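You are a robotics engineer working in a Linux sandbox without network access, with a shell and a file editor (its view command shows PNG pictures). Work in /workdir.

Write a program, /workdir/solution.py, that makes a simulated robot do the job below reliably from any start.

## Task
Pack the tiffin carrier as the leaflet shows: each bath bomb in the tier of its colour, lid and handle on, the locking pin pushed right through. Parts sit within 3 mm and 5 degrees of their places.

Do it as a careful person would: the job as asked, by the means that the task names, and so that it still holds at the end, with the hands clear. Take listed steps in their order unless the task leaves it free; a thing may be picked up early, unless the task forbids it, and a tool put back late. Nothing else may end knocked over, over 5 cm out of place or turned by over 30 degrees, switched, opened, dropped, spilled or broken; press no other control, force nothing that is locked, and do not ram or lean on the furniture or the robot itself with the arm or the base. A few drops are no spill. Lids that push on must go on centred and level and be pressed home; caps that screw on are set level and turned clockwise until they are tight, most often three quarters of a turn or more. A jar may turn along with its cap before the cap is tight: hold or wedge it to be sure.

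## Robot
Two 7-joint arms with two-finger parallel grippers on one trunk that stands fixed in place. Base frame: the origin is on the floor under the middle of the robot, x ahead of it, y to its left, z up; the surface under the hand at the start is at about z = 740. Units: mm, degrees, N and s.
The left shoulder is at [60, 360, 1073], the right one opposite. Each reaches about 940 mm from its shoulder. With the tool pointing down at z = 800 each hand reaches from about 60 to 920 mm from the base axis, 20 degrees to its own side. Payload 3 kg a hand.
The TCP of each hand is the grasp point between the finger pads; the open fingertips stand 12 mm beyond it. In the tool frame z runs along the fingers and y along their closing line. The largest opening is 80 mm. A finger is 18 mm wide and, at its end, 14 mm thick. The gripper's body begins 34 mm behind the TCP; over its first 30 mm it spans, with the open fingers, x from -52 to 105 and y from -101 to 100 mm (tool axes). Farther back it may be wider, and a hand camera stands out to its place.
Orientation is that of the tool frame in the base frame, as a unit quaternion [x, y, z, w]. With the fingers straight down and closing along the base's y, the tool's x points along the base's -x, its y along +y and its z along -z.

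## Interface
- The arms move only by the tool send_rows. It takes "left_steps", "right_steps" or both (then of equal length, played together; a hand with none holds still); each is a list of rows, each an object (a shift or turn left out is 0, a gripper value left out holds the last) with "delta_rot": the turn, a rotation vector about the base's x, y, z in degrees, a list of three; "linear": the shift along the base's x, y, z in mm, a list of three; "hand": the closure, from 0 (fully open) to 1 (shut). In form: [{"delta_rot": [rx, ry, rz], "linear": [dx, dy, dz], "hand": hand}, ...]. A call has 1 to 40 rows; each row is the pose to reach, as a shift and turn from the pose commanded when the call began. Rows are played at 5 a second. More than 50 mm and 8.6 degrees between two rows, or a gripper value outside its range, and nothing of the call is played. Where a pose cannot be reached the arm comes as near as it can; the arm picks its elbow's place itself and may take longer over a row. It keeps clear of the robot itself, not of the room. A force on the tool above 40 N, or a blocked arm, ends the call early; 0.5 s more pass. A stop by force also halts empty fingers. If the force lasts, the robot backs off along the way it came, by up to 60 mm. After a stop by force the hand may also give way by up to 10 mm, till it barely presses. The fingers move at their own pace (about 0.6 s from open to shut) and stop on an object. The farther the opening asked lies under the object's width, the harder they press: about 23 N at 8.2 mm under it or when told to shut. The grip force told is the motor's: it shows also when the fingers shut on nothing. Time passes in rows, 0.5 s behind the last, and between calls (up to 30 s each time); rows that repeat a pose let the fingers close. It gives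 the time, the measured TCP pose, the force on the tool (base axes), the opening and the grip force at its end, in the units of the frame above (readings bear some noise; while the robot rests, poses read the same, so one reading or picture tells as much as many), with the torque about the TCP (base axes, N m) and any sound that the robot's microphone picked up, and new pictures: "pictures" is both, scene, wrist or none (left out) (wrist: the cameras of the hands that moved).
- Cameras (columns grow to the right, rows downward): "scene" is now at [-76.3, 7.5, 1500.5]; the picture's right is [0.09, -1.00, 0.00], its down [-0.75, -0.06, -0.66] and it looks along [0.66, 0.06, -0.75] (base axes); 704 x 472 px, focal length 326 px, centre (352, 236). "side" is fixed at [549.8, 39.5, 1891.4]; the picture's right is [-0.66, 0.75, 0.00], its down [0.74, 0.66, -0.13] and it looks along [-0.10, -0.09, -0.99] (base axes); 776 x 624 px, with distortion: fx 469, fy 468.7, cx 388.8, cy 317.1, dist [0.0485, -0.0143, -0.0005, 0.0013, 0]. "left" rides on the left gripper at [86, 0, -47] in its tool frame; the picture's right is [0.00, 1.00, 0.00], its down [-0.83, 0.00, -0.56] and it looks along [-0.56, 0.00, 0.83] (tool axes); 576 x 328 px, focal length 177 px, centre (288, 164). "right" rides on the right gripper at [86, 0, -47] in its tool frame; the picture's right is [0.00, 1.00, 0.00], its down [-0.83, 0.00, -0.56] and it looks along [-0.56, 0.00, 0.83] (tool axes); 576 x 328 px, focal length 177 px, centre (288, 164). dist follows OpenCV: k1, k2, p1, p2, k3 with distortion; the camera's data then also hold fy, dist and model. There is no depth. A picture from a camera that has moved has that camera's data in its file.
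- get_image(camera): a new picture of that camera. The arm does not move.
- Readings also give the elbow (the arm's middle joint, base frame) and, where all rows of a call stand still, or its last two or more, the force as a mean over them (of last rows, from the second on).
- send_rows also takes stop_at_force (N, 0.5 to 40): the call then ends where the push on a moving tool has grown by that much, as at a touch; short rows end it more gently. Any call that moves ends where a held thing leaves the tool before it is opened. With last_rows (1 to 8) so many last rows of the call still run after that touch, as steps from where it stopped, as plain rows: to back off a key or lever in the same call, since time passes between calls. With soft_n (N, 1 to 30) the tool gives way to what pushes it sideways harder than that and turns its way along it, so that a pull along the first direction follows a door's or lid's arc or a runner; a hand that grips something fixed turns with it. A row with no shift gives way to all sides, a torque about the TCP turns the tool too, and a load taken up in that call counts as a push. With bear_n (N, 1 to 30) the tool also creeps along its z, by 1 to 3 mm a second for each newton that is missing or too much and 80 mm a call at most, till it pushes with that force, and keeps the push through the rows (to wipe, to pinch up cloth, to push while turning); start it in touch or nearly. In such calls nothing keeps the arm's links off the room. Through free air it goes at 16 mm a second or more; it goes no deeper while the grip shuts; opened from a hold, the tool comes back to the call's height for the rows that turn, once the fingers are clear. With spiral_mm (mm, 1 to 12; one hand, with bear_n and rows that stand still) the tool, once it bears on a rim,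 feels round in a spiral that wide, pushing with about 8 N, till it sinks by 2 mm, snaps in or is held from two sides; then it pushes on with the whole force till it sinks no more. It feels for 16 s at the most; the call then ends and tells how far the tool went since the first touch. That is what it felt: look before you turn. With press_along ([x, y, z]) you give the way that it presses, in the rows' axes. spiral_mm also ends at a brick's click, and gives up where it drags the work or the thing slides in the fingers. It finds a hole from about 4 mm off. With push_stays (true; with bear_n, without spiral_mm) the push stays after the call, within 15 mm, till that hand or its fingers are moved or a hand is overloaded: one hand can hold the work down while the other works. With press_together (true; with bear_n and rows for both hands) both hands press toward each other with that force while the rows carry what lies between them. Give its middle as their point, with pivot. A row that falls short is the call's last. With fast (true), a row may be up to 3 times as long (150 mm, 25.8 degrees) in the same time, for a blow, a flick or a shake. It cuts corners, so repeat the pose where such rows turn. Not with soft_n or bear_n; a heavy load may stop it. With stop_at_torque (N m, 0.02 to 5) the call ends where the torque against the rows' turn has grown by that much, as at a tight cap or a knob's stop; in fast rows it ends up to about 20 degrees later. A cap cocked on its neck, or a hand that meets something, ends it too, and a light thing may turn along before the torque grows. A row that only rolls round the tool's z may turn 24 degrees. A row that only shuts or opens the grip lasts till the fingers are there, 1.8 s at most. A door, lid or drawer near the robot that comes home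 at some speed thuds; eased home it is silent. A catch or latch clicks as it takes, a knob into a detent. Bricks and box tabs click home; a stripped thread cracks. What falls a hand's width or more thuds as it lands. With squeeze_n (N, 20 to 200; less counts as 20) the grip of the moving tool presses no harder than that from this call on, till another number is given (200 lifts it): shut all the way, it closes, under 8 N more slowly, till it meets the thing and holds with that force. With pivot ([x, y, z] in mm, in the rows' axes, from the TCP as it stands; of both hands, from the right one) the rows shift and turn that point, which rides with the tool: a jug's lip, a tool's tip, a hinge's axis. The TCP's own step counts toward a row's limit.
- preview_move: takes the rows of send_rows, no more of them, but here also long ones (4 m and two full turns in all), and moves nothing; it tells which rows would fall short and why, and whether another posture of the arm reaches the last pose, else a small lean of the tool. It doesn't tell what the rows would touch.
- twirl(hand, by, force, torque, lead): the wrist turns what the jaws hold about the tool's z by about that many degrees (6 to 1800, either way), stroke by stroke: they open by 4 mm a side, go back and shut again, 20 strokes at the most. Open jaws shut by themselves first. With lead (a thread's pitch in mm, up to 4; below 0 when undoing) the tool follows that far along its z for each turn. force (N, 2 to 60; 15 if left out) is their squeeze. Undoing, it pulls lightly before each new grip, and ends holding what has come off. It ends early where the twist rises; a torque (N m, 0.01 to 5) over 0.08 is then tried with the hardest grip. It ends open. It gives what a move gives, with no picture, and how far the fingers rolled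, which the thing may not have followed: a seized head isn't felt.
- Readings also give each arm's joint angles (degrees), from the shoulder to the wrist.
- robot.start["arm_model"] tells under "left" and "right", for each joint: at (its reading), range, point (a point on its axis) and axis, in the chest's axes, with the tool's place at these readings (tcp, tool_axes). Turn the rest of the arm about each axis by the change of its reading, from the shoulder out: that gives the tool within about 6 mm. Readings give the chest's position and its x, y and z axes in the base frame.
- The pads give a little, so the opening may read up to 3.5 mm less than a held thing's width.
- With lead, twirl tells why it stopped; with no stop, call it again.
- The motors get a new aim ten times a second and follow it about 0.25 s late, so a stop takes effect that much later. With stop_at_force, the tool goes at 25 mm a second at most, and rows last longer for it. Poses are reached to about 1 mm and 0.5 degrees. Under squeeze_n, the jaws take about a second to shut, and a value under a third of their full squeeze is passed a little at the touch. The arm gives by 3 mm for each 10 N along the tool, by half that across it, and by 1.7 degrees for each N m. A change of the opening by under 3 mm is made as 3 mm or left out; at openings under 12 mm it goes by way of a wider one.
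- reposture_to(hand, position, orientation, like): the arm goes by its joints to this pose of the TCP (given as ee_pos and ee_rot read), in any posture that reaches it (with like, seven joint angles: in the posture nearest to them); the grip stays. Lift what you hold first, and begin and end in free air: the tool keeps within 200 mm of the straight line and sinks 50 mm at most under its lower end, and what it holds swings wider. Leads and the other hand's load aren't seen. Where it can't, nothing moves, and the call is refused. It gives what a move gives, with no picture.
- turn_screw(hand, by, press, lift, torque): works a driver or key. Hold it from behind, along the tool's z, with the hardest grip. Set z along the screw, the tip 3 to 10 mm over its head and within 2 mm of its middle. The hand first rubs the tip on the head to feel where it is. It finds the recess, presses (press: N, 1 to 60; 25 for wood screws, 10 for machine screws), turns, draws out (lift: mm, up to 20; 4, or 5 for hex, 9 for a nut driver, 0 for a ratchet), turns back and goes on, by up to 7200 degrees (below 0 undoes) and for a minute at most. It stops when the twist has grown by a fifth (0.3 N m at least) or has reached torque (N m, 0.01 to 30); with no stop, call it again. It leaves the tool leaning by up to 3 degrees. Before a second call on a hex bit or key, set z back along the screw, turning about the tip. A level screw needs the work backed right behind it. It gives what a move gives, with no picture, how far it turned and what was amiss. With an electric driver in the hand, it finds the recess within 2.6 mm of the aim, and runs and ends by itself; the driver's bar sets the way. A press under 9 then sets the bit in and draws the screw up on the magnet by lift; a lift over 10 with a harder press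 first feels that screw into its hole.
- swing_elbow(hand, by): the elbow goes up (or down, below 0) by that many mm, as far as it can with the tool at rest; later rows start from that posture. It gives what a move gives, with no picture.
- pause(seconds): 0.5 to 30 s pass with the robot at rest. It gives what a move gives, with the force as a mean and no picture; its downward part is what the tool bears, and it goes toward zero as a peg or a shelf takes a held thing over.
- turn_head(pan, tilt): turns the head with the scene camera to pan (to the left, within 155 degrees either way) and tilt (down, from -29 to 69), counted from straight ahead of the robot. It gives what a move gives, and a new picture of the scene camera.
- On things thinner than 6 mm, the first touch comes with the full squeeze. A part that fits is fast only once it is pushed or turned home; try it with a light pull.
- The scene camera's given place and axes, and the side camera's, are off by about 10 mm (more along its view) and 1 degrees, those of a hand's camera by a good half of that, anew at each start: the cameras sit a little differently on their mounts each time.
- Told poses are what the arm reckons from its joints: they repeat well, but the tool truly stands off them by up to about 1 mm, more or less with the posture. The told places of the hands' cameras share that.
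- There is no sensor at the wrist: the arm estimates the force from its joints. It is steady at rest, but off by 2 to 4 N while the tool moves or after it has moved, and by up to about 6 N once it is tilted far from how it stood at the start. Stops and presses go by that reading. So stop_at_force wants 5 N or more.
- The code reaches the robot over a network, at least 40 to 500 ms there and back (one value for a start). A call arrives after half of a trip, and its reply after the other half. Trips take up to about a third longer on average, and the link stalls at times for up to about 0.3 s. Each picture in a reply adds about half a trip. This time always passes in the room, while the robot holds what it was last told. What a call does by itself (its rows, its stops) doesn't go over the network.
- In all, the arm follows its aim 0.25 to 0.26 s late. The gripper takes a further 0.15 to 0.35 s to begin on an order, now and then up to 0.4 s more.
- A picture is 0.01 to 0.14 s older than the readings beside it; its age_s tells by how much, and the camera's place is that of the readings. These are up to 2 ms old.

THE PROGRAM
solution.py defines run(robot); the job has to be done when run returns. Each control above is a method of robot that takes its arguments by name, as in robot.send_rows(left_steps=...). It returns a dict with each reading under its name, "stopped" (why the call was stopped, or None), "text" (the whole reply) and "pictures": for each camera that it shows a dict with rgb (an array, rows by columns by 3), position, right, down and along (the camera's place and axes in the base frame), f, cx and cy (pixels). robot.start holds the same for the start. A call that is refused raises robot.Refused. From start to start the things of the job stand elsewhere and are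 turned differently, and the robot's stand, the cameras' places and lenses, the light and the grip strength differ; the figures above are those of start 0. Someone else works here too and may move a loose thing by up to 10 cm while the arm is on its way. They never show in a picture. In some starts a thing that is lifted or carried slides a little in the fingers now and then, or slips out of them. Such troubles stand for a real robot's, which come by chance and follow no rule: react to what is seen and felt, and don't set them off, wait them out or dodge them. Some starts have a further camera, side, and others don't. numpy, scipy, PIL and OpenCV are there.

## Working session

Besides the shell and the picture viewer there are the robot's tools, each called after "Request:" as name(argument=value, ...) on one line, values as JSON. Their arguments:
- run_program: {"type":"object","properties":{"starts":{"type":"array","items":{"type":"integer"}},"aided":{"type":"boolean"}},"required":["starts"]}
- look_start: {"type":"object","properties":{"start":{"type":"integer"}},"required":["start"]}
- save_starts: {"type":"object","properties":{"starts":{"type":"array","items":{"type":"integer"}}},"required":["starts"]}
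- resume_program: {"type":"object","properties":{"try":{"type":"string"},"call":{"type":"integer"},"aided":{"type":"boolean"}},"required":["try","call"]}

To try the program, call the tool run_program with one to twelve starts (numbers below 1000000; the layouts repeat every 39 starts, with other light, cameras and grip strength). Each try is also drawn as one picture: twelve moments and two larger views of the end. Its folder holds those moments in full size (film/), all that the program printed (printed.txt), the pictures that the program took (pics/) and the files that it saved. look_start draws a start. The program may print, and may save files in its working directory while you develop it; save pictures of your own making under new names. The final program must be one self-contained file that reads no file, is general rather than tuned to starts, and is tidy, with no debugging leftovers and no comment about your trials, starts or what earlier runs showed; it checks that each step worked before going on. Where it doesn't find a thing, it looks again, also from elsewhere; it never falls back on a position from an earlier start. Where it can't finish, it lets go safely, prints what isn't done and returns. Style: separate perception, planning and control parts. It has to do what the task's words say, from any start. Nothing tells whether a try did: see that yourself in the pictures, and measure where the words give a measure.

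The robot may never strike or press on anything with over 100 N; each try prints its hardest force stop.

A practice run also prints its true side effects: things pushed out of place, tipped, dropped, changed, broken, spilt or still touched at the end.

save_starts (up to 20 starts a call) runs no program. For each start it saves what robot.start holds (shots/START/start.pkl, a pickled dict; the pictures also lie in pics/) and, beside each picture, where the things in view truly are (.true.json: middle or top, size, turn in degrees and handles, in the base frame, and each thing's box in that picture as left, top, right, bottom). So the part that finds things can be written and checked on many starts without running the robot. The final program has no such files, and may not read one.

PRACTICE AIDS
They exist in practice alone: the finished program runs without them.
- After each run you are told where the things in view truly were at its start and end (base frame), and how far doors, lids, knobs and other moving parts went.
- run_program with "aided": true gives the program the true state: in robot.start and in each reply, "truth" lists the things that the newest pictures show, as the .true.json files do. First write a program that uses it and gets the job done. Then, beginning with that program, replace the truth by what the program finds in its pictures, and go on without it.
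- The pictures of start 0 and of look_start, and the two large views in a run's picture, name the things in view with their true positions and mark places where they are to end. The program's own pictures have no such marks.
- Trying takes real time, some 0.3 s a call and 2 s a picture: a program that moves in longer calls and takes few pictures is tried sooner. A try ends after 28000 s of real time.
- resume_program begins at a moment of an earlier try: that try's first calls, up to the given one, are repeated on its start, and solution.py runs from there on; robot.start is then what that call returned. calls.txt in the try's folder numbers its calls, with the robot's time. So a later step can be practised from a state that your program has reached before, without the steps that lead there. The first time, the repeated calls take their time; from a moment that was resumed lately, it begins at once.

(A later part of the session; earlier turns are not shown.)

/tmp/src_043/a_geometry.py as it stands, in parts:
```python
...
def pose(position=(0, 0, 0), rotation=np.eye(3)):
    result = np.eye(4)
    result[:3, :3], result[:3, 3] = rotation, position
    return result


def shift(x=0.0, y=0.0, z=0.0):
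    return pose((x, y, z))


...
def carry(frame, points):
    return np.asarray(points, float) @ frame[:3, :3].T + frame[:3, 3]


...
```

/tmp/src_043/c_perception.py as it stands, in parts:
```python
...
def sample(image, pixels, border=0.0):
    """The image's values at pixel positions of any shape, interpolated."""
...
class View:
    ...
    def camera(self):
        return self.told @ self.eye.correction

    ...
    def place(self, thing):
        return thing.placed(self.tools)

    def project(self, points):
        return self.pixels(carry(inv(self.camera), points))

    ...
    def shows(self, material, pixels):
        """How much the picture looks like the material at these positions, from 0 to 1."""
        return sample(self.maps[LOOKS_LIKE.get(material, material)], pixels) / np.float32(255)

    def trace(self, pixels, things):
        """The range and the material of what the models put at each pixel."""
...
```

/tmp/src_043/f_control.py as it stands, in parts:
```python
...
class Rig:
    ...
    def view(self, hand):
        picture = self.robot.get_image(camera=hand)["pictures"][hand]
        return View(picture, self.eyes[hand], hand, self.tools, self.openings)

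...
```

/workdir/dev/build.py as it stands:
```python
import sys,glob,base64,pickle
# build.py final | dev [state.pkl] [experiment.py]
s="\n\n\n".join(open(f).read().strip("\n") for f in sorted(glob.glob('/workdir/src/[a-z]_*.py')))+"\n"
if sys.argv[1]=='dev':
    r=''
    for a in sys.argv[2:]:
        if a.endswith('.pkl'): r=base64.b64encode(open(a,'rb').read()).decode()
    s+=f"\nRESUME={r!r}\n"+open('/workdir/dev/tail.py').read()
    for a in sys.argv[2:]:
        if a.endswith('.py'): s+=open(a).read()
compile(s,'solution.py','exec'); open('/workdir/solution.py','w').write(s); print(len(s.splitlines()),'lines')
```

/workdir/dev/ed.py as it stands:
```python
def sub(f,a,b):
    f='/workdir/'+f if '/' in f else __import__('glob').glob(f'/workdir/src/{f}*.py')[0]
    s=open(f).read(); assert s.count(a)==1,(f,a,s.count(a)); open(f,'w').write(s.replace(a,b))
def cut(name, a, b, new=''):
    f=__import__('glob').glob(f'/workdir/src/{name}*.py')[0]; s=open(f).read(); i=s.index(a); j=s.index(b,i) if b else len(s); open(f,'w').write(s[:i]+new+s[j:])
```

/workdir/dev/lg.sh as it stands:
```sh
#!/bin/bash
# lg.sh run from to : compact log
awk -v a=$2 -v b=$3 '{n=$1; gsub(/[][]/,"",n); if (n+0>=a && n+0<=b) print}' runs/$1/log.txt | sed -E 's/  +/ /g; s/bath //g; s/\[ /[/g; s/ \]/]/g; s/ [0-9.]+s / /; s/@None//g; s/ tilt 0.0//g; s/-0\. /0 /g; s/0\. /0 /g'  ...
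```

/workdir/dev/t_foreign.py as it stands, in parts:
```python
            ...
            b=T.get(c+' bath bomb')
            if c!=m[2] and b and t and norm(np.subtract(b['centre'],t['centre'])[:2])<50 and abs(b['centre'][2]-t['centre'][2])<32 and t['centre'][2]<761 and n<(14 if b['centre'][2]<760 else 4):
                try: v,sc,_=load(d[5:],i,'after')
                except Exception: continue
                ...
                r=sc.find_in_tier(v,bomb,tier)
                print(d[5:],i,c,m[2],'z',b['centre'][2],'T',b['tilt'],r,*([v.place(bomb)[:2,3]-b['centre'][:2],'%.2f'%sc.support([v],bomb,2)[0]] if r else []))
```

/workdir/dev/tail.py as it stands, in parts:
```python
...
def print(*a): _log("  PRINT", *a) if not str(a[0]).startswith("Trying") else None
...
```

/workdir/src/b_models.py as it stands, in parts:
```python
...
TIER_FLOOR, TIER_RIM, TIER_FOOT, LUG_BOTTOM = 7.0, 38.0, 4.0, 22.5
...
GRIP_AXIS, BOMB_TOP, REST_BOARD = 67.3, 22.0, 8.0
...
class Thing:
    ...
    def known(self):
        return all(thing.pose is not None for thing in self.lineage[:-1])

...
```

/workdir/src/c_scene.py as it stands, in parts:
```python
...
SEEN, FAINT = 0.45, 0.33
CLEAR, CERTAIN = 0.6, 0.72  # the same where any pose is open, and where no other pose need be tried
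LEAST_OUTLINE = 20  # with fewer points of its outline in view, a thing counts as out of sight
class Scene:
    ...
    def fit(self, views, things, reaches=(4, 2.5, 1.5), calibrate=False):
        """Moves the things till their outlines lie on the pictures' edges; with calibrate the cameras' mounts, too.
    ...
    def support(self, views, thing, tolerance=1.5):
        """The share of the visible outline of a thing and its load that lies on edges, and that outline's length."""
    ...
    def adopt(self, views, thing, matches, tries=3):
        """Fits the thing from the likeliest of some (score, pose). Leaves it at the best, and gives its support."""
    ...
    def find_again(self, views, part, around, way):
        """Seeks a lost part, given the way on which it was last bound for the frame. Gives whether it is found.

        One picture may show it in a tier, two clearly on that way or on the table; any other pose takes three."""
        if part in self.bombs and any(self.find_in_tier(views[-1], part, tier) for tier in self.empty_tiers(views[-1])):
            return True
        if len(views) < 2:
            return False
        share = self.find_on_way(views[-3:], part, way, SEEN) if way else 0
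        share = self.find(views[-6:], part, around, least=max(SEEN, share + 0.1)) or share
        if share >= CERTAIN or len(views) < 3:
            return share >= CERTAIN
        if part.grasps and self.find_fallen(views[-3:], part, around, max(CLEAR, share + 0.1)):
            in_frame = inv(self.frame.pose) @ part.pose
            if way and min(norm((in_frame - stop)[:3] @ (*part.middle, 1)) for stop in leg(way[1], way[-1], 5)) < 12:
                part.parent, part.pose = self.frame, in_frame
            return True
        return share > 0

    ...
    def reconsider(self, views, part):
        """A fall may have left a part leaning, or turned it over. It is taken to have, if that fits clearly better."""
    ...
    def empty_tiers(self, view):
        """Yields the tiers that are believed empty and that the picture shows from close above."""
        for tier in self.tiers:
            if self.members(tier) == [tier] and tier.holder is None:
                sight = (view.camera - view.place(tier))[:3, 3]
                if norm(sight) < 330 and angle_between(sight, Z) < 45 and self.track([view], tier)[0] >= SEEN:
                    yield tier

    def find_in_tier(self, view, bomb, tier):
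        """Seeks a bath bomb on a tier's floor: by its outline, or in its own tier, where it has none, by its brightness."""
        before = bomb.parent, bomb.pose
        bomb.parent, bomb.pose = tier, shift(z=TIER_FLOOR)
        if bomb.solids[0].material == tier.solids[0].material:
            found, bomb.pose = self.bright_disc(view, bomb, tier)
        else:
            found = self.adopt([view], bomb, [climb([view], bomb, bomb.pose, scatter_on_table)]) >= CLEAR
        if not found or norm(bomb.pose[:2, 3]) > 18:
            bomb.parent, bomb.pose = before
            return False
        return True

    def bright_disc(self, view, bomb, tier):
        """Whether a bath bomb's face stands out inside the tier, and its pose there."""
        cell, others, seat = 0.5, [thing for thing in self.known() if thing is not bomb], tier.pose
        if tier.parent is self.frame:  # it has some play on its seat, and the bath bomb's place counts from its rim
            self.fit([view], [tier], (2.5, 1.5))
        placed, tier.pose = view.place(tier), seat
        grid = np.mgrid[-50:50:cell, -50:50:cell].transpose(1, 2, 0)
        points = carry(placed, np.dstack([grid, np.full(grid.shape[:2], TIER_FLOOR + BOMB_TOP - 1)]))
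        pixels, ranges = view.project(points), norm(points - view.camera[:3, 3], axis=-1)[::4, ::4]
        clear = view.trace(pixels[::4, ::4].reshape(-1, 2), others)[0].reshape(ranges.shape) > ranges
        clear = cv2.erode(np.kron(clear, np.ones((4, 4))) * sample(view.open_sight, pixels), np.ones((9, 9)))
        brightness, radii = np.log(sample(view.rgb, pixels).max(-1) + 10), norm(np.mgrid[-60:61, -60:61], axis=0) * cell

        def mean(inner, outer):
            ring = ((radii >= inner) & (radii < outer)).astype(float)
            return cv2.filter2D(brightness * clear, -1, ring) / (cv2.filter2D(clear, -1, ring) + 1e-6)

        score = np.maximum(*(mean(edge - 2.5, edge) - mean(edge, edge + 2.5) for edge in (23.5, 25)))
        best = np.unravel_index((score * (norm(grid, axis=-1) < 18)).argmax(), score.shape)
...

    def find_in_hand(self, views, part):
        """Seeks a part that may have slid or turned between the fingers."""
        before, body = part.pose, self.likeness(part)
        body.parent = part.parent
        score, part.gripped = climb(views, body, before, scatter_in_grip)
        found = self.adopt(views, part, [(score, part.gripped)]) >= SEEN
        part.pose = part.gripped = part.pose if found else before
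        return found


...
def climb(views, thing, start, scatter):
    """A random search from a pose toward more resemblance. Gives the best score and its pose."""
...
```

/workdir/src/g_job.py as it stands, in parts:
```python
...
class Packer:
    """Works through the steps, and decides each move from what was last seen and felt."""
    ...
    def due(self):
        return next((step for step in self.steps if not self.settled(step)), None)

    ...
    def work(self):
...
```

View /workdir/dev/m0.png

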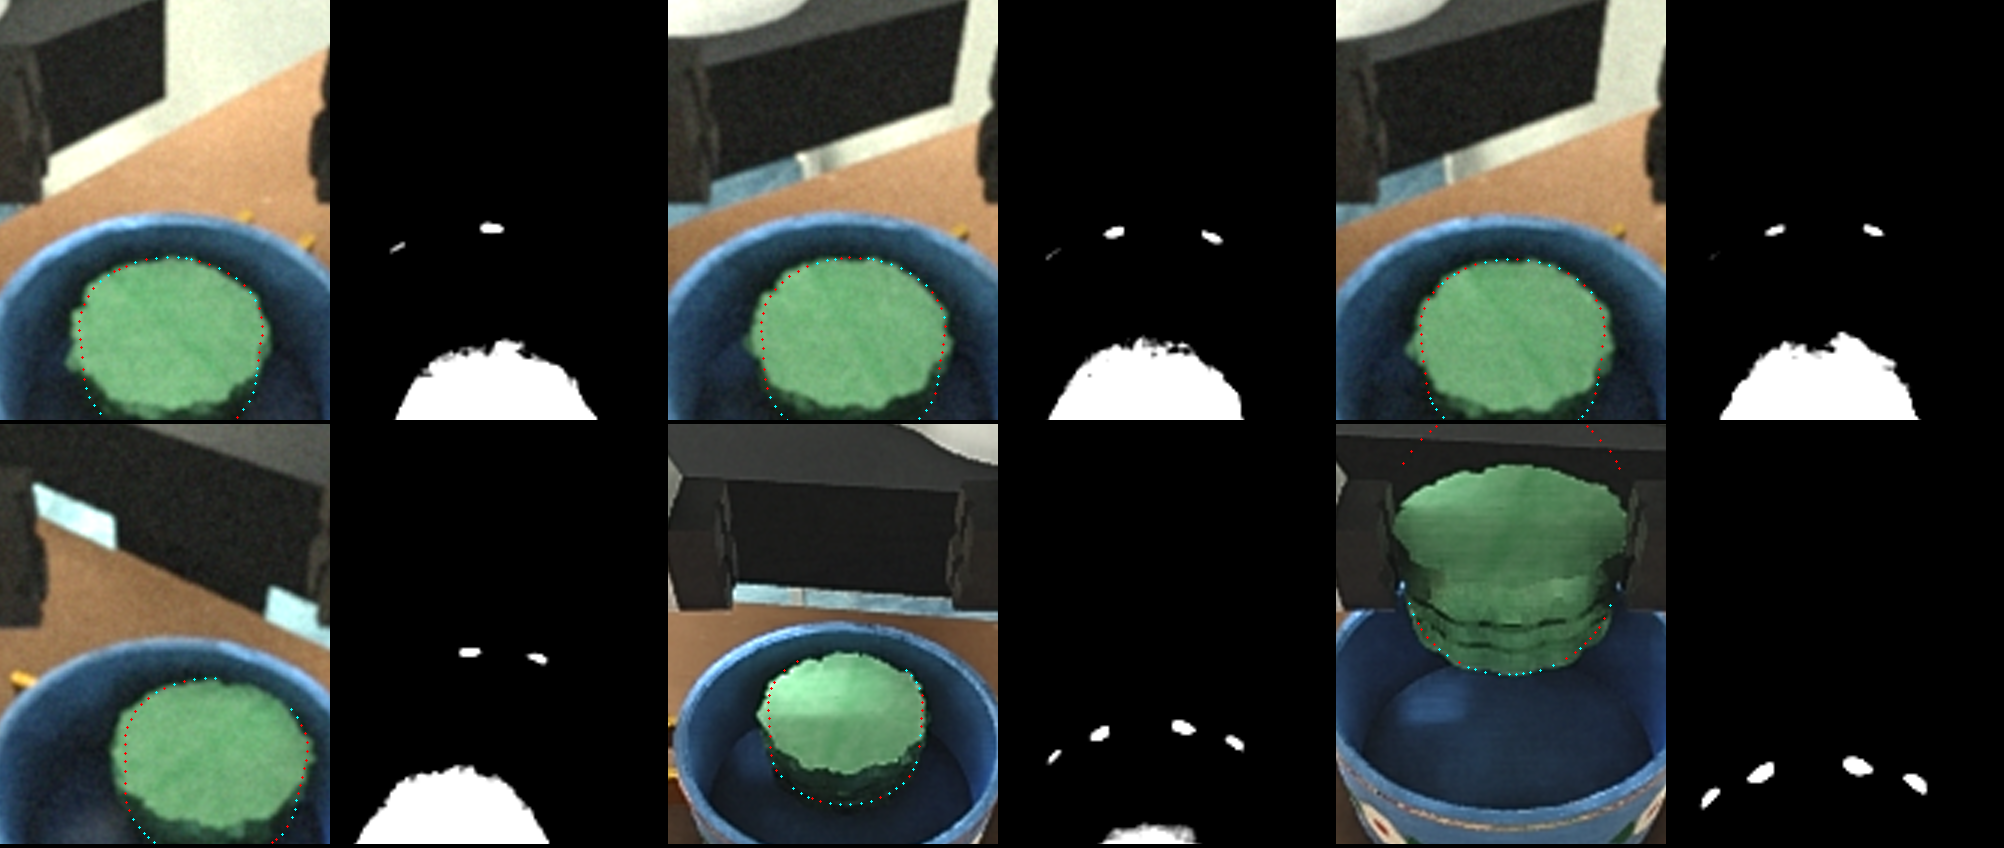

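```bash
cd /workdir && cat > /tmp/e.py <<'EOF'
exec(open('dev/ed.py').read())
sub('c_scene', '''            found = self.adopt([view], bomb, [climb([view], bomb, bomb.pose, scatter_on_table)]) >= CLEAR
''', '''            bomb.pose = climb([view], bomb, bomb.pose, scatter_on_table)[1]
            self.reconsider([view], bomb)
            share, length = self.support([view], bomb, 2)
            found = share >= CLEAR and length >= LEAST_OUTLINE
''')
EOF
python /tmp/e.py; sed -i "s/'%.2f'%sc.support(\[v\],bomb,2)\[0\]\]/'%.2f'%sc.support([v],bomb,2)[0],bomb.level]/; s/<50 and abs/<60 and abs/" dev/t_foreign.py; python dev/t_foreign.py 2>&1 | tail -60
```

```text
053_start165 25 green yellow z 758.0 T 180 True [0.2 0.6] 0.84 True
053_start165 26 green yellow z 758.0 T 180 True [0.3 0.8] 0.83 True
053_start165 42 green yellow z 771.0 T 90 False
053_start165 43 green yellow z 771.0 T 90 False
053_start169 25 green blue z 758.0 T 180 True [1.3 2.5] 0.84 True
053_start169 26 green blue z 758.0 T 180 False
053_start169 27 green blue z 758.0 T 180 False
053_start169 28 green blue z 758.0 T 180 True [0.1 0.7] 0.76 True
053_start169 29 green blue z 758.0 T 180 False
053_start169 34 green blue z 758.0 T 180 True [-1.7  1.3] 0.61 True
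053_start169 35 green blue z 758.0 T 180 True [-1.2 -0.8] 0.65 False
053_start169 36 green blue z 758.0 T 180 False
053_start169 37 green blue z 758.0 T 180 True [ 0.1 -1. ] 0.74 True
053_start169 38 green blue z 758.0 T 180 True [ 0.8 -0.7] 0.77 True
053_start169 39 green blue z 758.0 T 180 False
```

```bash
cd /workdir && cat > /tmp/e.py <<'EOF'
exec(open('dev/ed.py').read())
cut('c_scene', '    def find_in_tier', '    def find_in_hand', '''    def find_in_tier(self, view, bomb, tier):
        """Seeks a bath bomb on a tier's floor, where either face shows as a bright disc of its colour.

        In a tier of another colour it also has an outline, which tells whether it lies flat."""
        cell, others, seat = 0.5, [thing for thing in self.known() if thing is not bomb], tier.pose
        if tier.parent is self.frame:  # it has some play on its seat, and the bath bomb's place counts from its rim
            self.fit([view], [tier], (2.5, 1.5))
        placed, tier.pose = view.place(tier), seat
        grid = np.mgrid[-50:50:cell, -50:50:cell].transpose(1, 2, 0)
        points = carry(placed, np.dstack([grid, np.full(grid.shape[:2], TIER_FLOOR + BOMB_TOP - 1)]))
        pixels, ranges = view.project(points), norm(points - view.camera[:3, 3], axis=-1)[::4, ::4]
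        clear = view.trace(pixels[::4, ::4].reshape(-1, 2), others)[0].reshape(ranges.shape) > ranges
        clear = cv2.erode(np.kron(clear, np.ones((4, 4))) * sample(view.open_sight, pixels), np.ones((9, 9)))
        colour, radii = bomb.solids[0].material, norm(np.mgrid[-60:61, -60:61], axis=0) * cell
        at_home = colour == tier.solids[0].material
        brightness = np.log(sample(view.rgb, pixels).max(-1) * (1 if at_home else view.shows(colour, pixels)) + 10)

        def mean(inner, outer):
            ring = ((radii >= inner) & (radii < outer)).astype(float)
            return cv2.filter2D(brightness * clear, -1, ring) / (cv2.filter2D(clear, -1, ring) + 1e-6)

        score = np.maximum(*(mean(edge - 2.5, edge) - mean(edge, edge + 2.5) for edge in (23.5, 25)))
        best = np.unravel_index((score * (norm(grid, axis=-1) < 18)).argmax(), score.shape)
        before = bomb.parent, bomb.pose
        bomb.parent, bomb.pose = tier, shift(*grid[best], TIER_FLOOR)
        found = score[best] > 0.28 and (at_home or self.support([view], bomb, 3)[0] >= SEEN)
        if not found:
            bomb.parent, bomb.pose = before
        return found

''')
EOF
python /tmp/e.py; sed -i "s/sc.support(\[v\],bomb,2)\[0\],bomb.level/sc.support([v],bomb,3)[0]/; s/try: v,sc,_=load(d\[5:\],i,'after')/try: v,sc,_=load(d[5:],i,'after'); SEEN=0/; s/<32 and/<35 and/; s/else 4)/else 22)/" dev/t_foreign.py; python dev/t_foreign.py 2>&1 | tail -60
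```

```text
053_start165 25 green yellow z 758.0 T 180 True [0.9 0.1] 0.80
053_start165 26 green yellow z 758.0 T 180 True [0.2 0.2] 0.84
053_start165 42 green yellow z 771.0 T 90 True [1.9 8.2] 0.28
053_start165 43 green yellow z 771.0 T 90 True [-1.3 -0.8] 0.36
053_start165 44 green yellow z 771.0 T 90 True [  8.7 -14.6] 0.35
053_start165 45 green yellow z 771.0 T 90 True [9.4 3.4] 0.62
053_start165 46 green yellow z 771.0 T 90 True [  1.  -16.6] 0.64
053_start165 47 green yellow z 771.0 T 90 True [11.4  3.4] 0.45
053_start165 48 green yellow z 771.0 T 90 True [3.9 8.7] 0.56
053_start165 49 green yellow z 771.0 T 90 True [  8.1 -14.5] 0.29
053_start165 50 green yellow z 771.0 T 90 True [8.9 3.4] 0.63
053_start165 51 green yellow z 771.0 T 90 True [  0.1 -12.8] 0.41
053_start165 52 green yellow z 771.0 T 90 True [11.2  3.3] 0.42
053_start165 53 green yellow z 771.0 T 90 True [3.2 8.2] 0.48
053_start165 54 green yellow z 771.0 T 90 True [12.1 -5.6] 0.30
053_start165 55 green yellow z 771.0 T 90 True [8.1 2.8] 0.59
053_start165 56 green yellow z 771.0 T 90 True [  0.9 -11.3] 0.41
053_start165 57 green yellow z 771.0 T 90 True [-4.9 -4.7] 0.22
053_start165 58 green yellow z 771.0 T 90 True [-4.9 -1.6] 0.02
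053_start165 59 green yellow z 771.0 T 90 True [9.6 4.1] 0.62
053_start165 60 green yellow z 771.0 T 90 True [ -1.7 -17. ] 0.58
053_start169 25 green blue z 758.0 T 180 True [0.9 1.5] 0.82
053_start169 26 green blue z 758.0 T 180 True [0.2 0.7] 0.61
053_start169 27 green blue z 758.0 T 180 True [0.3 0.3] 0.60
053_start169 28 green blue z 758.0 T 180 True [ 0.6 -0.7] 0.80
053_start169 29 green blue z 758.0 T 180 True [0.8 0.1] 0.54
053_start169 34 green blue z 758.0 T 180 True [0.6 0.4] 0.66
053_start169 35 green blue z 758.0 T 180 True [ 1.4 -0.8] 0.54
053_start169 36 green blue z 758.0 T 180 True [ 1.3 -0.2] 0.57
053_start169 37 green blue z 758.0 T 180 True [ 1.2 -0.8] 0.67
053_start169 38 green blue z 758.0 T 180 True [ 1.  -0.3] 0.69
053_start169 39 green blue z 758.0 T 180 True [-0.2 -0.4] 0.62
053_start169 43 green yellow z 789.0 T 180 True [29.3  4.2] 0.48
053_start169 44 green yellow z 789.0 T 180 True [22.3  9.3] 0.00
053_start169 45 green yellow z 789.0 T 180 True [24.9 19.1] 0.42
053_start169 46 green yellow z 789.0 T 180 True [27.7  0.7] 0.16
053_start169 47 green yellow z 789.0 T 180 True [26.8 10.1] 0.50
053_start169 48 green yellow z 789.0 T 180 True [25.8 18.6] 0.38
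053_start169 49 green yellow z 789.0 T 180 True [27.9  3.4] 0.09
053_start169 50 green yellow z 789.0 T 180 True [26.9  9.6] 0.54
053_start169 51 green yellow z 789.0 T 180 True [22.1 10.7] 0.00
053_start169 52 green yellow z 789.0 T 180 True [25.  18.1] 0.42
053_start169 53 green yellow z 789.0 T 180 True [30.1 -0.8] 0.45
```

```bash
cd /workdir && cp src/c_scene.py /tmp/c_scene.bak && sed -i 's/        before = bomb.parent, bomb.pose\n        bomb.parent/XX/; s/^        found = score\[best\] > 0.28 and (at_home/        self.dbg = score[best], np.mean(view.shows(colour, pixels)[(norm(grid - grid[best], axis=-1) < 22) \& (clear > 0)])\n&/' src/c_scene.py && sed -i "s/'%.2f'%sc.support(\[v\],bomb,3)\[0\]/'%.2f %.2f %.2f'%(sc.support([v],bomb,3)[0],*sc.dbg)/" dev/t_foreign.py && python dev/t_foreign.py 2>&1 | cut -c10- | tail -60; cp /tmp/c_scene.bak src/c_scene.py
```

```text
165 25 green yellow z 758.0 T 180 True [0.9 0.1] 0.80 1.88 1.00
165 26 green yellow z 758.0 T 180 True [0.2 0.2] 0.84 1.73 1.00
165 42 green yellow z 771.0 T 90 True [1.9 8.2] 0.28 0.49 0.64
165 43 green yellow z 771.0 T 90 True [-1.3 -0.8] 0.36 0.74 0.84
165 44 green yellow z 771.0 T 90 True [  8.7 -14.6] 0.35 0.45 0.69
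165 45 green yellow z 771.0 T 90 True [9.4 3.4] 0.62 0.93 1.00
165 46 green yellow z 771.0 T 90 True [  1.  -16.6] 0.64 0.63 1.00
165 47 green yellow z 771.0 T 90 True [11.4  3.4] 0.45 0.92 1.00
165 48 green yellow z 771.0 T 90 True [3.9 8.7] 0.56 0.73 1.00
165 49 green yellow z 771.0 T 90 True [  8.1 -14.5] 0.29 0.45 0.69
165 50 green yellow z 771.0 T 90 True [8.9 3.4] 0.63 0.93 1.00
165 51 green yellow z 771.0 T 90 True [  0.1 -12.8] 0.41 0.63 1.00
165 52 green yellow z 771.0 T 90 True [11.2  3.3] 0.42 0.96 1.00
165 53 green yellow z 771.0 T 90 True [3.2 8.2] 0.48 0.73 1.00
165 54 green yellow z 771.0 T 90 True [12.1 -5.6] 0.30 0.47 0.77
165 55 green yellow z 771.0 T 90 True [8.1 2.8] 0.59 0.96 1.00
165 56 green yellow z 771.0 T 90 True [  0.9 -11.3] 0.41 0.82 1.00
165 57 green yellow z 771.0 T 90 True [-4.9 -4.7] 0.22 0.87 0.99
165 58 green yellow z 771.0 T 90 True [-4.9 -1.6] 0.02 0.49 0.80
165 59 green yellow z 771.0 T 90 True [9.6 4.1] 0.62 0.90 1.00
165 60 green yellow z 771.0 T 90 True [ -1.7 -17. ] 0.58 0.65 1.00
169 25 green blue z 758.0 T 180 True [0.9 1.5] 0.82 1.14 1.00
169 26 green blue z 758.0 T 180 True [0.2 0.7] 0.61 1.01 1.00
169 27 green blue z 758.0 T 180 True [0.3 0.3] 0.60 1.05 1.00
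169 28 green blue z 758.0 T 180 True [ 0.6 -0.7] 0.80 1.59 1.00
169 29 green blue z 758.0 T 180 True [0.8 0.1] 0.54 1.02 1.00
169 34 green blue z 758.0 T 180 True [0.6 0.4] 0.66 1.12 1.00
169 35 green blue z 758.0 T 180 True [ 1.4 -0.8] 0.54 0.91 1.00
169 36 green blue z 758.0 T 180 True [ 1.3 -0.2] 0.57 0.98 1.00
169 37 green blue z 758.0 T 180 True [ 1.2 -0.8] 0.67 1.53 1.00
169 38 green blue z 758.0 T 180 True [ 1.  -0.3] 0.69 0.90 1.00
169 39 green blue z 758.0 T 180 True [-0.2 -0.4] 0.62 1.08 1.00
169 43 green yellow z 789.0 T 180 True [29.3  4.2] 0.48 0.90 1.00
169 44 green yellow z 789.0 T 180 True [22.3  9.3] 0.00 0.34 0.12
169 45 green yellow z 789.0 T 180 True [24.9 19.1] 0.42 0.99 1.00
169 46 green yellow z 789.0 T 180 True [27.7  0.7] 0.16 0.57 0.94
169 47 green yellow z 789.0 T 180 True [26.8 10.1] 0.50 0.93 1.00
169 48 green yellow z 789.0 T 180 True [25.8 18.6] 0.38 0.76 1.00
169 49 green yellow z 789.0 T 180 True [27.9  3.4] 0.09 0.57 0.84
169 50 green yellow z 789.0 T 180 True [26.9  9.6] 0.54 0.93 1.00
169 51 green yellow z 789.0 T 180 True [22.1 10.7] 0.00 0.32 0.11
169 52 green yellow z 789.0 T 180 True [25.  18.1] 0.42 0.96 1.00
169 53 green yellow z 789.0 T 180 True [30.1 -0.8] 0.45 0.70 0.99
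```

```bash
cd /workdir && cat > /tmp/e.py <<'EOF'
exec(open('dev/ed.py').read())
sub('c_scene', '''        """Seeks a bath bomb on a tier's floor, where either face shows as a bright disc of its colour.

        In a tier of another colour it also has an outline, which tells whether it lies flat."""
''', '''        """Seeks a bath bomb on a tier's floor, where either face shows as a bright disc of its colour."""
''')
sub('c_scene', '''        at_home = colour == tier.solids[0].material
        brightness = np.log(sample(view.rgb, pixels).max(-1) * (1 if at_home else view.shows(colour, pixels)) + 10)
''', '''        coloured = 1 if colour == tier.solids[0].material else view.shows(colour, pixels)
        brightness = np.log(sample(view.rgb, pixels).max(-1) * coloured + 10)
''')
sub('c_scene', '''        before = bomb.parent, bomb.pose
        bomb.parent, bomb.pose = tier, shift(*grid[best], TIER_FLOOR)
        found = score[best] > 0.28 and (at_home or self.support([view], bomb, 3)[0] >= SEEN)
        if not found:
            bomb.parent, bomb.pose = before
        return found
''', '''        found = score[best] > 0.28
        if found:
            bomb.parent, bomb.pose = tier, shift(*grid[best], TIER_FLOOR)
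        return found
''')
sub('c_scene', '''        One picture may show it in a tier, two clearly on that way or on the table; any other pose takes three."""
        if part in self.bombs and any(self.find_in_tier(views[-1], part, tier) for tier in self.empty_tiers(views[-1])):
            return True
        if len(views) < 2:
            return False
''', '''        Two pictures may agree that it lies in a tier, on that way or on the table; any other pose takes three."""
        if len(views) < 2:
            return False
        before = part.parent, part.pose
        for tier in self.empty_tiers(views[-1]) if part in self.bombs else ():
            spots = [part.pose[:3, 3] for view in views[-2:] if self.find_in_tier(view, part, tier)]
            if len(spots) == 2 and norm(spots[1] - spots[0]) < 4:
                return True
            part.parent, part.pose = before
''')
EOF
python /tmp/e.py; python dev/build.py dev runs/053_start165/state153.pkl; ls runs/053_start16[0-9]/state*.pkl | tr '\n' ' ' | grep -o "start16[0469]/state\(1[0-9][0-9]\|85\)\.pkl" | tr '\n' ' '; head -3 runs/053_start165/calls.txt | cut -c1-200
```

```text
2105 lines
start160/state108.pkl start160/state113.pkl start160/state120.pkl start160/state123.pkl start160/state127.pkl start160/state131.pkl start160/state135.pkl start160/state139.pkl start160/state146.pkl start160/state150.pkl start160/state155.pkl start160/state165.pkl start160/state196.pkl start164/state131.pkl start164/state147.pkl start164/state158.pkl start164/state169.pkl start164/state174.pkl start164/state179.pkl start164/state182.pkl start164/state189.pkl start166/state103.pkl start166/state111.pkl start166/state117.pkl start166/state124.pkl start166/state129.pkl start166/state134.pkl start166/state141.pkl start166/state148.pkl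 start166/state152.pkl start166/state157.pkl start166/state169.pkl start166/state183.pkl start169/state103.pkl start169/state110.pkl start169/state128.pkl start169/state133.pkl start169/state145.pkl start169/state154.pkl start169/state158.pkl start169/state163.pkl start169/state168.pkl start169/state186.pkl start169/state191.pkl start169/state194.pkl start169/state198.pkl start169/state85.pkl 1 3.0 s send_rows
2 6.9 s send_rows
3 9.7 s send_rows
```

```bash
cd /workdir && cat > dev/x7.py <<'EOF'


def experiment(p):
    """Normal work, but only up to the next stacked part."""
    k = p.steps.index(p.due())
    p.steps = p.steps[:k + 2 - k % 2 if k < 8 else k + 1]
    Packer.work(p)
EOF
python dev/build.py dev runs/053_start165/state153.pkl dev/x7.py
```

```text
2112 lines
```

Request:
resume_program(try="053_start165", call=153, aided=true)

```text
start 165: the program ran to its end; ended at 1369 s after 433 calls; force stops 0; side effects: tk green on the floor; tk bomb green broken; picture: runs/054_start165/film.png
truly, at the start (base frame, mm): tiffin frame middle [573.0, 100.0, 834.0], turned -110.0 degrees; green tier middle [604.0, 484.0, 759.0], turned 145.0 degrees; green bath bomb middle [405.0, 141.0, 751.0], turned -173.0 degrees; yellow tier middle [468.0, 261.0, 759.0], turned -15.0 degrees; yellow bath bomb middle [514.0, -115.0, 751.0], turned 107.0 degrees; pink tier middle [621.0, 330.0, 759.0], turned -108.0 degrees; pink bath bomb middle [416.0, -102.0, 751.0], turned -1.0 degrees; blue tier middle [389.0, 542.0, 759.0], turned 130.0 degrees; blue bath bomb middle [396.0, 69.0, 751.0], turned -4.0 degrees; tiffin lid middle [650.0, -216.0, 755.0], turned -95.0 degrees; tiffin handle middle [634.0, -84.0, 786.0], turned -101.0 degrees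; locking pin middle [586.0, -73.0, 763.0], turned -87.0 degrees; handle rest middle [608.0, -68.0, 752.0], turned -87.0 degrees; leaflet middle [830.0, 62.0, 873.0], turned -91.0 degrees
truly, at the end (base frame, mm): tiffin frame middle [573.0, 100.0, 834.0], turned -110.0 degrees; green bath bomb middle [-8096.0, -2309.0, -60009.0], turned 52.0 degrees; yellow tier middle [469.0, 261.0, 759.0], turned -16.0 degrees; yellow bath bomb middle [514.0, -115.0, 751.0], turned 107.0 degrees; pink tier middle [621.0, 330.0, 759.0], turned -108.0 degrees; pink bath bomb middle [416.0, -102.0, 751.0], turned -1.0 degrees; blue tier middle [389.0, 542.0, 759.0], turned 130.0 degrees; blue bath bomb middle [396.0, 69.0, 751.0], turned -4.0 degrees; tiffin lid middle [650.0, -216.0, 755.0], turned -95.0 degrees; tiffin handle middle [634.0, -84.0, 786.0], turned -101.0 degrees; locking pin middle [586.0, -73.0, 763.0], turned -87.0 degrees
calls 586 pics 118 undone [green bath bomb, green tier] troubles ["156:green bomb isn't where it was", "188:green bomb isn't where it was", '233:green tier has left fingers', '240:an earlier step has come undone', '300:green tier has left fingers', '310:an earlier step has come undone', '321:fingers missed green bomb', "324:green tier isn't where it was"] moves ['324:green tier:55', '331:green tier:818', '336:green tier:17', '338:green tier:1299']
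```

```bash
cd /workdir && F='slide True\|cpu\|elbow\|left \[\|reposture\|route\| go \|align\| at \|SOUND\|track\|ADVANCE'; dev/lg.sh 054_start165 153 340 "$F" 175 | head -110
```

```text
[154] grip left 62 -> 61.8 0.2
[156] FIND [1] green bomb 0.0 ERR [47.5 73.7 -20.8] T90
[156] LOSE green bomb {'name': 'green bomb', 'centre': [460.0, 269.0, 771.0], 'size': [49.0, 49.0, 22.0], 'yaw': -30.0, 'tilt': 90, 'foot_top_z': [742.0, 800.0]}
[156] TROUBLE the green bomb isn't where it was
[161] in_tier 2 yellow tier True [-12. 13.] ERR [1.6 8.2 -13.8] T90
[161] in_tier 3 yellow tier True [-12. 3.] ERR [-1.2 -1.4 -13.8] T90
[161] in_tier 2 pink tier False [507.5 342.7] ERR [47.5 73.7 -20.8] T90
[161] in_tier 3 pink tier False [507.5 342.7] ERR [47.5 73.7 -20.8] T90
[161] FIND [2, 3] green bomb 0.0 ERR [47.5 73.7 -20.8] T90
[165] in_tier 3 green tier False [507.5 342.7] ERR [47.5 73.7 -20.8] T90
[165] in_tier 4 green tier False [507.5 342.7] ERR [47.5 73.7 -20.8] T90
[165] in_tier 3 pink tier False [507.5 342.7] ERR [47.5 73.7 -20.8] T90
[165] in_tier 4 pink tier False [507.5 342.7] ERR [47.5 73.7 -20.8] T90
[165] in_tier 3 blue tier False [507.5 342.7] ERR [47.5 73.7 -20.8] T90
[165] in_tier 4 blue tier False [507.5 342.7] ERR [47.5 73.7 -20.8] T90
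[165] FIND [2, 3, 4] green bomb 0.0 ERR [47.5 73.7 -20.8] T90
[165] FALLEN [2, 3, 4] green bomb [454.6 259.6 772.3] yaw 150.3 tilt 90.1 0.92 ERR [-0.3 -0.5 1.2] T90 1s
[166] grip right 36 -> 36.2 0.1
[172] pic [5] green bomb [454.6 258.7 772.5] yaw 151.0 tilt 91.0 sup 0.91/52 ERR [-0.5 -1.3 1.3] T90
[174] pic [5, 6] green bomb [454.5 258.5 772.4] yaw 151.0 tilt 90.7 sup 0.95/111 ERR [-0.5 -1.5 1.2] T90
[176] grip right 0 -> 21.5 23.2
[178] pic [7] green bomb@right slip [-0.2 -0.1 1.1 -0.1 0.2 -0.3] sup 0.90/44 ERR [0 -1.8 0.1] T90
[183] pic [8] green bomb@right slip [-0.2 -0.4 1.2 0.3 0.1 -0.4] sup 0.88/45 ERR [-2.3 0.6 -0.3] T56
[185] pic [9] green bomb@right slip [0.1 -0.7 0.7 -0.6 0.1 -0.8] sup 0.90/43 ERR [-2.2 0.4 0.4] T56
[186] grip right 31.5 -> 31.4 0.0
[188] FIND [10] green bomb 0.9166666666666666 ERR [-0.6 -0.8 -0.8]
[188] LOSE green bomb {'name': 'green bomb', 'centre': [484.0, 15.0, 751.0], 'size': [49.0, 49.0, 22.0], 'yaw': 86.0, 'tilt': 0, 'foot_top_z': [740.0, 762.0]}
[188] TROUBLE the green bomb isn't where it was
[200] FIND [11, 12] green bomb 0.9411764705882353 ERR [0.5 0.2 -0.8]
[201] grip left 62 -> 61.8 0.0
[206] pic [13] green bomb [484.8 15.8 740.] yaw -2.9 sup 0.90/63 ERR [0.8 0.8 -0.8]
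[208] pic [13, 14] green bomb [484.9 16. 740.] yaw -3.0 sup 0.94/136 ERR [0.9 1. -0.8]
[210] grip left 0 -> 47.6 22.7
[212] pic [15] green bomb@left slip [-0.3 0.1 -0.4 0.9 0.3 0.] sup 0.88/59 ERR [0.7 0.9 -0.6]
[216] pic [16] green tier [604.6 484.5 740.] yaw -35.5 sup 0.92/114 ERR [0.6 0.5 0.] -0.5
[219] grip left 50.5 -> 50.4 0.1
[221] grip left 40 -> 40.4 0.2
[223] in_tier 18 green tier True [0.5 -0.5] ERR [0.5 0.8 -0.8]
[224] grip left 16 -> 16.4 0.1
[226] pic [19] green tier [604.5 484.2 740.] yaw -35.6 sup 0.92/130 ERR [-0.5 0.2 0.] -0.6
[226] in_tier 19 green tier True [0.5 -0.5] ERR [-0.3 0.5 -0.8]
[228] pic [19, 20] green tier [604.5 483.9 740.] yaw -35.5 sup 0.93/265 ERR [-0.5 -0.1 0.] -0.5
[230] grip left 0 -> 3.4 23.0
[232] pic [21] green tier@left slip [1.3 0.7 4.9 4.3 0.3 1.9] sup 0.87/136 ERR [0.6 0.4 -0.3] 0.4 T4
[233] STOPPED send_rows stopped in row 3 (left hand): the held thing left the tool; the commanded pose is now the 
[233] LOSE green tier {'name': 'green tier', 'centre': [575.0, 435.0, 759.0], 'size': [108.0, 88.0, 38.0], 'yaw': 138.0, 'tilt': 0, 'foot_top_z': [740.0, 778.0]}
[233] TROUBLE the green tier has left the fingers
[237] FIND [22, 23] green tier 0.8842592592592593 ERR [0.2 0.2 -0.] 0.3
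[238] grip left 16 -> 16.0 0.1
[240] pic [24] green tier [574.7 435.6 740.] yaw -41.6 sup 0.90/131 ERR [-0.3 0.6 -0.] 0.4
[240] in_tier 24 green tier True [4.5 -12.] ERR [0.1 0.7 -0.8]
[240] TROUBLE an earlier step has come undone
[241] grip left 44 -> 44.0 0.0
[243] pic [25] green tier [574.9 434.9 740.] yaw -41.8 sup 0.88/149 ERR [-0.1 -0.1 -0.] 0.2
[243] in_tier 25 green tier True [4.5 -12.5] ERR [-0.1 -0.4 -0.8]
[245] pic [25, 26] green tier [574.5 434.7 740.] yaw -41.8 sup 0.87/283 ERR [-0.5 -0.3 -0.] 0.2
[247] grip left 51.4 -> 50.9 0.0
[249] grip left 0 -> 46.7 22.4
[251] pic [27] green bomb@left slip [-0.1 -0.1 0.3 0 -1. -0.] sup 0.81/22 ERR [0.5 0.6 -1.4]
[259] pic [28] green bomb@left slip [0 -0.4 0 -0.8 3.7 -0.2] sup 0.86/74 ERR [1.5 0.4 0.1] T1
[261] pic [29] green bomb@left slip [0 -0.1 0 -0.8 3.8 -0.2] sup 0.89/74 ERR [2. 0 -0.6] T4
[263] pic [30] green bomb@left slip [0 -0.4 -0.1 -1.2 5.3 -0.2] sup 0.82/74 ERR [1.8 -0.4 0.3] T2
[264] grip left 49.7 -> 49.6 0.1
[266] pic [31] green bomb [479.2 -0.2 740.] yaw 59.6 sup 0.87/64 ERR [0.2 0.8 -0.8]
[267] grip left 62 -> 61.6 0.1
[271] pic [32] green bomb [479.2 -0.2 740.] yaw 59.2 sup 0.90/63 ERR [0.2 0.8 -0.8]
[273] pic [32, 33] green bomb [479.3 0.5 740.] yaw 59.0 sup 0.94/135 ERR [0.3 1.5 -0.8]
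[275] grip left 0 -> 48.1 23.3
[277] pic [34] green bomb@left slip [-0.2 0.4 0.4 0.3 1.9 -0.] sup 0.89/60 ERR [0.3 0.6 -0.4]
[281] pic [35] green tier [574.7 435.6 740.] yaw -41.6 sup 0.91/119 ERR [0.7 0.6 -0.] -0.6
[284] grip left 51.2 -> 51.2 0.0
[286] grip left 40 -> 40.3 0.1
[288] in_tier 37 green tier True [1. -2.] ERR [-0.5 0.5 -0.8]
[289] grip left 16 -> 16.3 0.1
[292] pic [38] green tier [573.5 435.4 740.] yaw -41.5 sup 0.89/126 ERR [-0.5 0.4 -0.] -0.5
[292] in_tier 38 green tier True [1.5 -1.5] ERR [-0.4 0.2 -0.8]
[294] pic [38, 39] green tier [573.5 435.2 740.] yaw -41.5 sup 0.92/261 ERR [-0.5 0.2 -0.] -0.5
[296] grip left 0 -> 3.4 23.1
[298] pic [40] green tier@left slip [-0.3 0.3 1.2 1.2 0.1 -0.1] sup 0.91/137 ERR [0.2 0.1 -1.2] -0.4 T1
[300] STOPPED send_rows stopped in row 15 (left hand): the held thing left the tool; the commanded pose is now the
[300] LOSE green tier {'name': 'green tier', 'centre': [320.0, 196.0, 759.0], 'size': [108.0, 88.0, 38.0], 'yaw': 141.0, 'tilt': 0, 'foot_top_z': [740.0, 778.0]}
[300] TROUBLE the green tier has left the fingers
[305] FIND [41, 42] green tier 0.8675496688741722 ERR [0.3 0.3 0.] -0.3
[306] grip right 16 -> 15.5 0.1
[310] pic [43] green tier [319.4 194.4 740.] yaw 140.6 sup 0.86/129 ERR [-0.6 -1.6 0.] -0.4
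[310] in_tier 43 green tier True [11.5 -13.] ERR [1.7 0.8 -13.8] T90
[310] TROUBLE an earlier step has come undone
[311] grip right 44 -> 43.4 0.0
[313] pic [44] green tier [319.1 194.7 740.] yaw 140.5 sup 0.89/143 ERR [-0.9 -1.3 0.] -0.5
[313] in_tier 44 green tier True [12. -11.5] ERR [0.2 0.2 -13.8] T90
[315] pic [44, 45] green tier [318.9 194.7 740.] yaw 140.4 sup 0.86/268 ERR [-1.1 -1.3 0.] -0.6
[317] grip right 51.4 -> 51.1 0.0
[319] grip right 0 -> 0.0 11.3
[320] grip right 44 -> 41.3 0.0
[321] TROUBLE the fingers missed the green bomb
[322] grip right 44 -> 41.3 0.1
[324] TRUEMOVE green tier [320 196. 759. 141. 0.] -> [318. 208. 813. 150 0.] tool [318.6 194.2 828.2]
[324] FIND [46] green tier 0.0 ERR [0.9 -13.3 -54.] -9.6
[324] LOSE green tier {'name': 'green tier', 'centre': [318.0, 208.0, 813.0], 'size': [108.0, 88.0, 38.0], 'yaw': 150.0, 'tilt': 0, 'foot_top_z': [794.0, 833.0]}
[324] TROUBLE the green tier isn't where it was
[331] TRUEMOVE green tier [318. 208. 813. 150 0.] -> [413. -431. 1315. 53. 2.] tool [209.6 131.9 1008.1]
[336] TRUEMOVE green tier [413. -431. 1315. 53. 2.] -> [399. -431. 1306. 58. 32.] tool [395.8 166.6 941.3]
[336] FIND [47, 48] green tier 0.0 ERR [-80.1 625.7 -547.] 82.4 T32
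[338] TRUEMOVE green tier [399. -431. 1306. 58. 32.] -> [264. -316. 19. 57. 0.] tool [399.9 291.9 1008.]
[338] FIND [47, 48, 49] green tier 0.0 ERR [54.9 510.7 740.] 83.4
[338] FALLEN [47, 48, 49] green tier [318.9 194.7 740.] yaw 140.4 0.0 ERR [54.9 510.7 740.] 83.4 0s
```

```bash
cd /workdir && cat > /tmp/t.py <<'EOF'
import glob,re,collections,numpy as np
runs=[d for d in sorted(glob.glob('runs/0[2-5]*')) if d[5:8] in ('030','031','032','033','034','035','036','037','038','039','042','043','047','052')]
n=0; drops=collections.Counter(); slides=collections.defaultdict(list)
for d in runs:
    try: L=open(d+'/log.txt').read().splitlines()
    except Exception: continue
    if any('INJECT' in l for l in L) or not any('survey' in l for l in L): continue
    n+=1; last={}; out=[]
    for i,l in enumerate(L):
        m=re.search(r'\[(\d+)\].*\] (.*?)@(left|right) slip \[(.*?)\]',l)
        if m:
            v=np.array(m[4].split(),float); k=m[2]
            if k in last and (abs(v-last[k])[:3].max()>2.5 or abs(v-last[k])[3:].max()>5) or k not in last and (abs(v[:3]).max()>3 or abs(v[3:]).max()>5): out.append(f"{m[1]}:{k.split()[-1]} {v.round().astype(int).tolist()}".replace(', ',','))
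            last[k]=v
        m=re.search(r'\[(\d+)\].*TROUBLE the (.*) has left',l)
        if m: drops[m[2].split()[-1]]+=1; out.append(f"{m[1]}:DROP {m[2].split()[-1]}"); last.pop(m[2],None)
    if out: print(d[5:],'; '.join(out)[:230])
print(n,drops)
EOF
python /tmp/t.py
```

```text
030_start13 392:pin [-8,-1,9,1,2,1]; 401:pin [-8,0,4,1,5,0]
030_start37 433:DROP tier
030_start8 85:DROP tier; 443:DROP handle; 512:DROP pin
031_start11 112:bomb [-6,0,11,0,-2,0]; 129:bomb [0,0,0,0,0,0]; 208:DROP bomb; 313:DROP tier; 477:DROP bomb; 668:DROP pin; 709:pin [0,-1,2,0,2,1]
031_start15 232:DROP bomb; 310:bomb [-1,0,4,0,-3,0]; 365:lid [1,-1,3,0,1,0]
031_start17 202:tier [-3,0,5,1,0,-2]; 253:tier [-2,0,5,1,0,-1]; 289:DROP bomb; 345:DROP bomb; 394:DROP bomb; 665:DROP pin
031_start18 114:DROP bomb
031_start21 225:tier [0,0,7,0,-2,0]; 302:DROP bomb; 397:tier [2,0,4,0,1,-4]; 479:pin [0,0,4,0,0,0]
031_start23 153:tier [1,0,13,-1,1,-2]; 158:tier [1,-1,8,-6,0,-2]; 168:tier [1,0,13,-2,0,-2]; 229:DROP bomb
037_start43 292:tier [0,1,6,-1,-2,2]
037_start50 142:tier [0,1,3,2,-1,1]; 432:lid [8,-2,-3,2,22,0]; 444:lid [5,-1,-1,4,18,0]; 450:lid [5,0,-1,0,10,0]; 453:lid [2,0,-1,0,11,0]; 469:lid [0,0,-1,0,0,0]
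037_start57 308:bomb [-2,0,7,0,2,0]; 332:bomb [0,0,-1,0,1,0]; 399:lid [3,0,0,0,-2,0]; 479:pin [1,0,-1,0,-5,0]
037_start62 151:bomb [-2,0,7,0,2,0]; 167:bomb [0,0,1,0,1,0]
037_start71 462:pin [1,1,0,2,-9,2]; 462:pin [1,1,-1,2,-8,2]; 465:pin [1,1,0,2,-6,2]; 473:pin [1,2,0,3,-7,4]; 476:pin [-2,2,1,5,2,6]; 476:pin [-2,2,1,5,3,6]; 486:pin [-2,3,0,6,3,5]; 492:pin [-1,2,0,6,2,5]; 495:pin [-1,2,0,5,4,5]; 517:pin [0,0,
037_start75 85:bomb [-3,0,8,-1,-1,0]; 100:bomb [0,0,0,0,0,0]
039_start75 191:tier [0,-1,4,-1,-2,1]; 327:bomb [-4,0,10,2,3,0]
042_start102 130:tier [1,1,7,6,1,2]; 189:tier [-1,1,6,5,-1,-1]; 373:DROP handle; 392:DROP handle
042_start103 337:DROP lid
042_start104 170:tier [-1,0,2,2,8,-1]; 196:tier [-1,0,1,1,-1,-1]
042_start115 175:tier [-3,0,3,-2,9,0]; 199:tier [0,-1,4,-1,-1,-1]; 292:tier [-1,0,4,-1,-1,0]; 301:tier [-2,0,3,-3,5,0]; 433:tier [-1,0,3,-1,-1,-1]
042_start86 335:pin [0,1,0,0,-5,0]; 335:pin [0,1,0,0,-6,0]; 346:pin [0,1,1,0,-6,0]; 349:pin [0,1,1,0,-6,0]; 355:pin [1,1,0,0,-6,0]; 364:pin [1,0,1,0,-6,0]
042_start94 102:tier [-3,1,6,5,0,-2]
042_start97 108:tier [1,1,3,4,0,2]; 136:DROP bomb; 190:tier [-2,0,5,3,0,-2]; 245:tier [1,-1,7,-8,0,-2]; 249:DROP tier; 338:bomb [1,1,1,1,8,0]; 354:bomb [0,0,-1,0,0,0]; 381:tier [-1,0,0,0,0,1]; 549:DROP pin
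043_start104 207:DROP tier
043_start115 150:tier [0,-1,4,0,-1,-1]; 299:lid [3,1,0,1,-2,0]
043_start79 147:tier [0,0,3,0,-1,0]; 155:tier [-1,-1,1,-1,8,0]; 180:tier [0,0,2,1,-1,0]
043_start81 414:pin [0,0,1,0,1,0]
043_start82 213:DROP tier
043_start84 324:handle [1,0,-2,0,-5,0]
047_start126 318:lid [0,-1,8,-1,0,0]; 375:pin [0,0,0,0,-5,0]; 388:pin [1,0,0,0,-6,0]; 391:pin [1,0,0,0,-6,0]; 397:pin [1,0,0,0,-6,0]
047_start127 183:DROP bomb; 208:DROP bomb; 486:DROP pin
047_start131 180:tier [0,-1,1,0,5,-1]; 342:lid [3,-1,0,-1,-2,0]; 395:DROP pin
047_start143 109:tier [0,-1,8,-4,0,-2]; 155:DROP tier; 193:bomb [0,0,1,0,0,0]; 242:DROP tier
047_start146 297:lid [3,0,-1,0,-2,0]
052_start149 270:bomb [-2,0,7,-1,2,0]; 286:bomb [0,0,0,0,2,0]
052_start150 385:DROP pin; 405:DROP pin
052_start152 104:DROP tier; 179:tier [0,0,4,0,-1,2]; 189:tier [0,0,1,1,-1,0]
052_start153 238:tier [-1,1,5,0,-1,1]; 283:DROP tier; 352:tier [-1,0,4,-1,0,0]; 362:tier [-3,-1,2,-4,8,-1]; 373:tier [-2,0,2,1,8,-1]
052_start154 346:DROP pin
052_start156 157:tier [0,-2,3,-2,1,-1]; 249:DROP tier
68 Counter({'bomb': 12, 'tier': 11, 'pin': 9, 'handle': 3, 'lid': 1})
```

```bash
cd /workdir && python dev/show.py 054_start165 41 42 43 44 sc=1.3 cols=2 full=1 raw=1
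```

```text
(no output)
```

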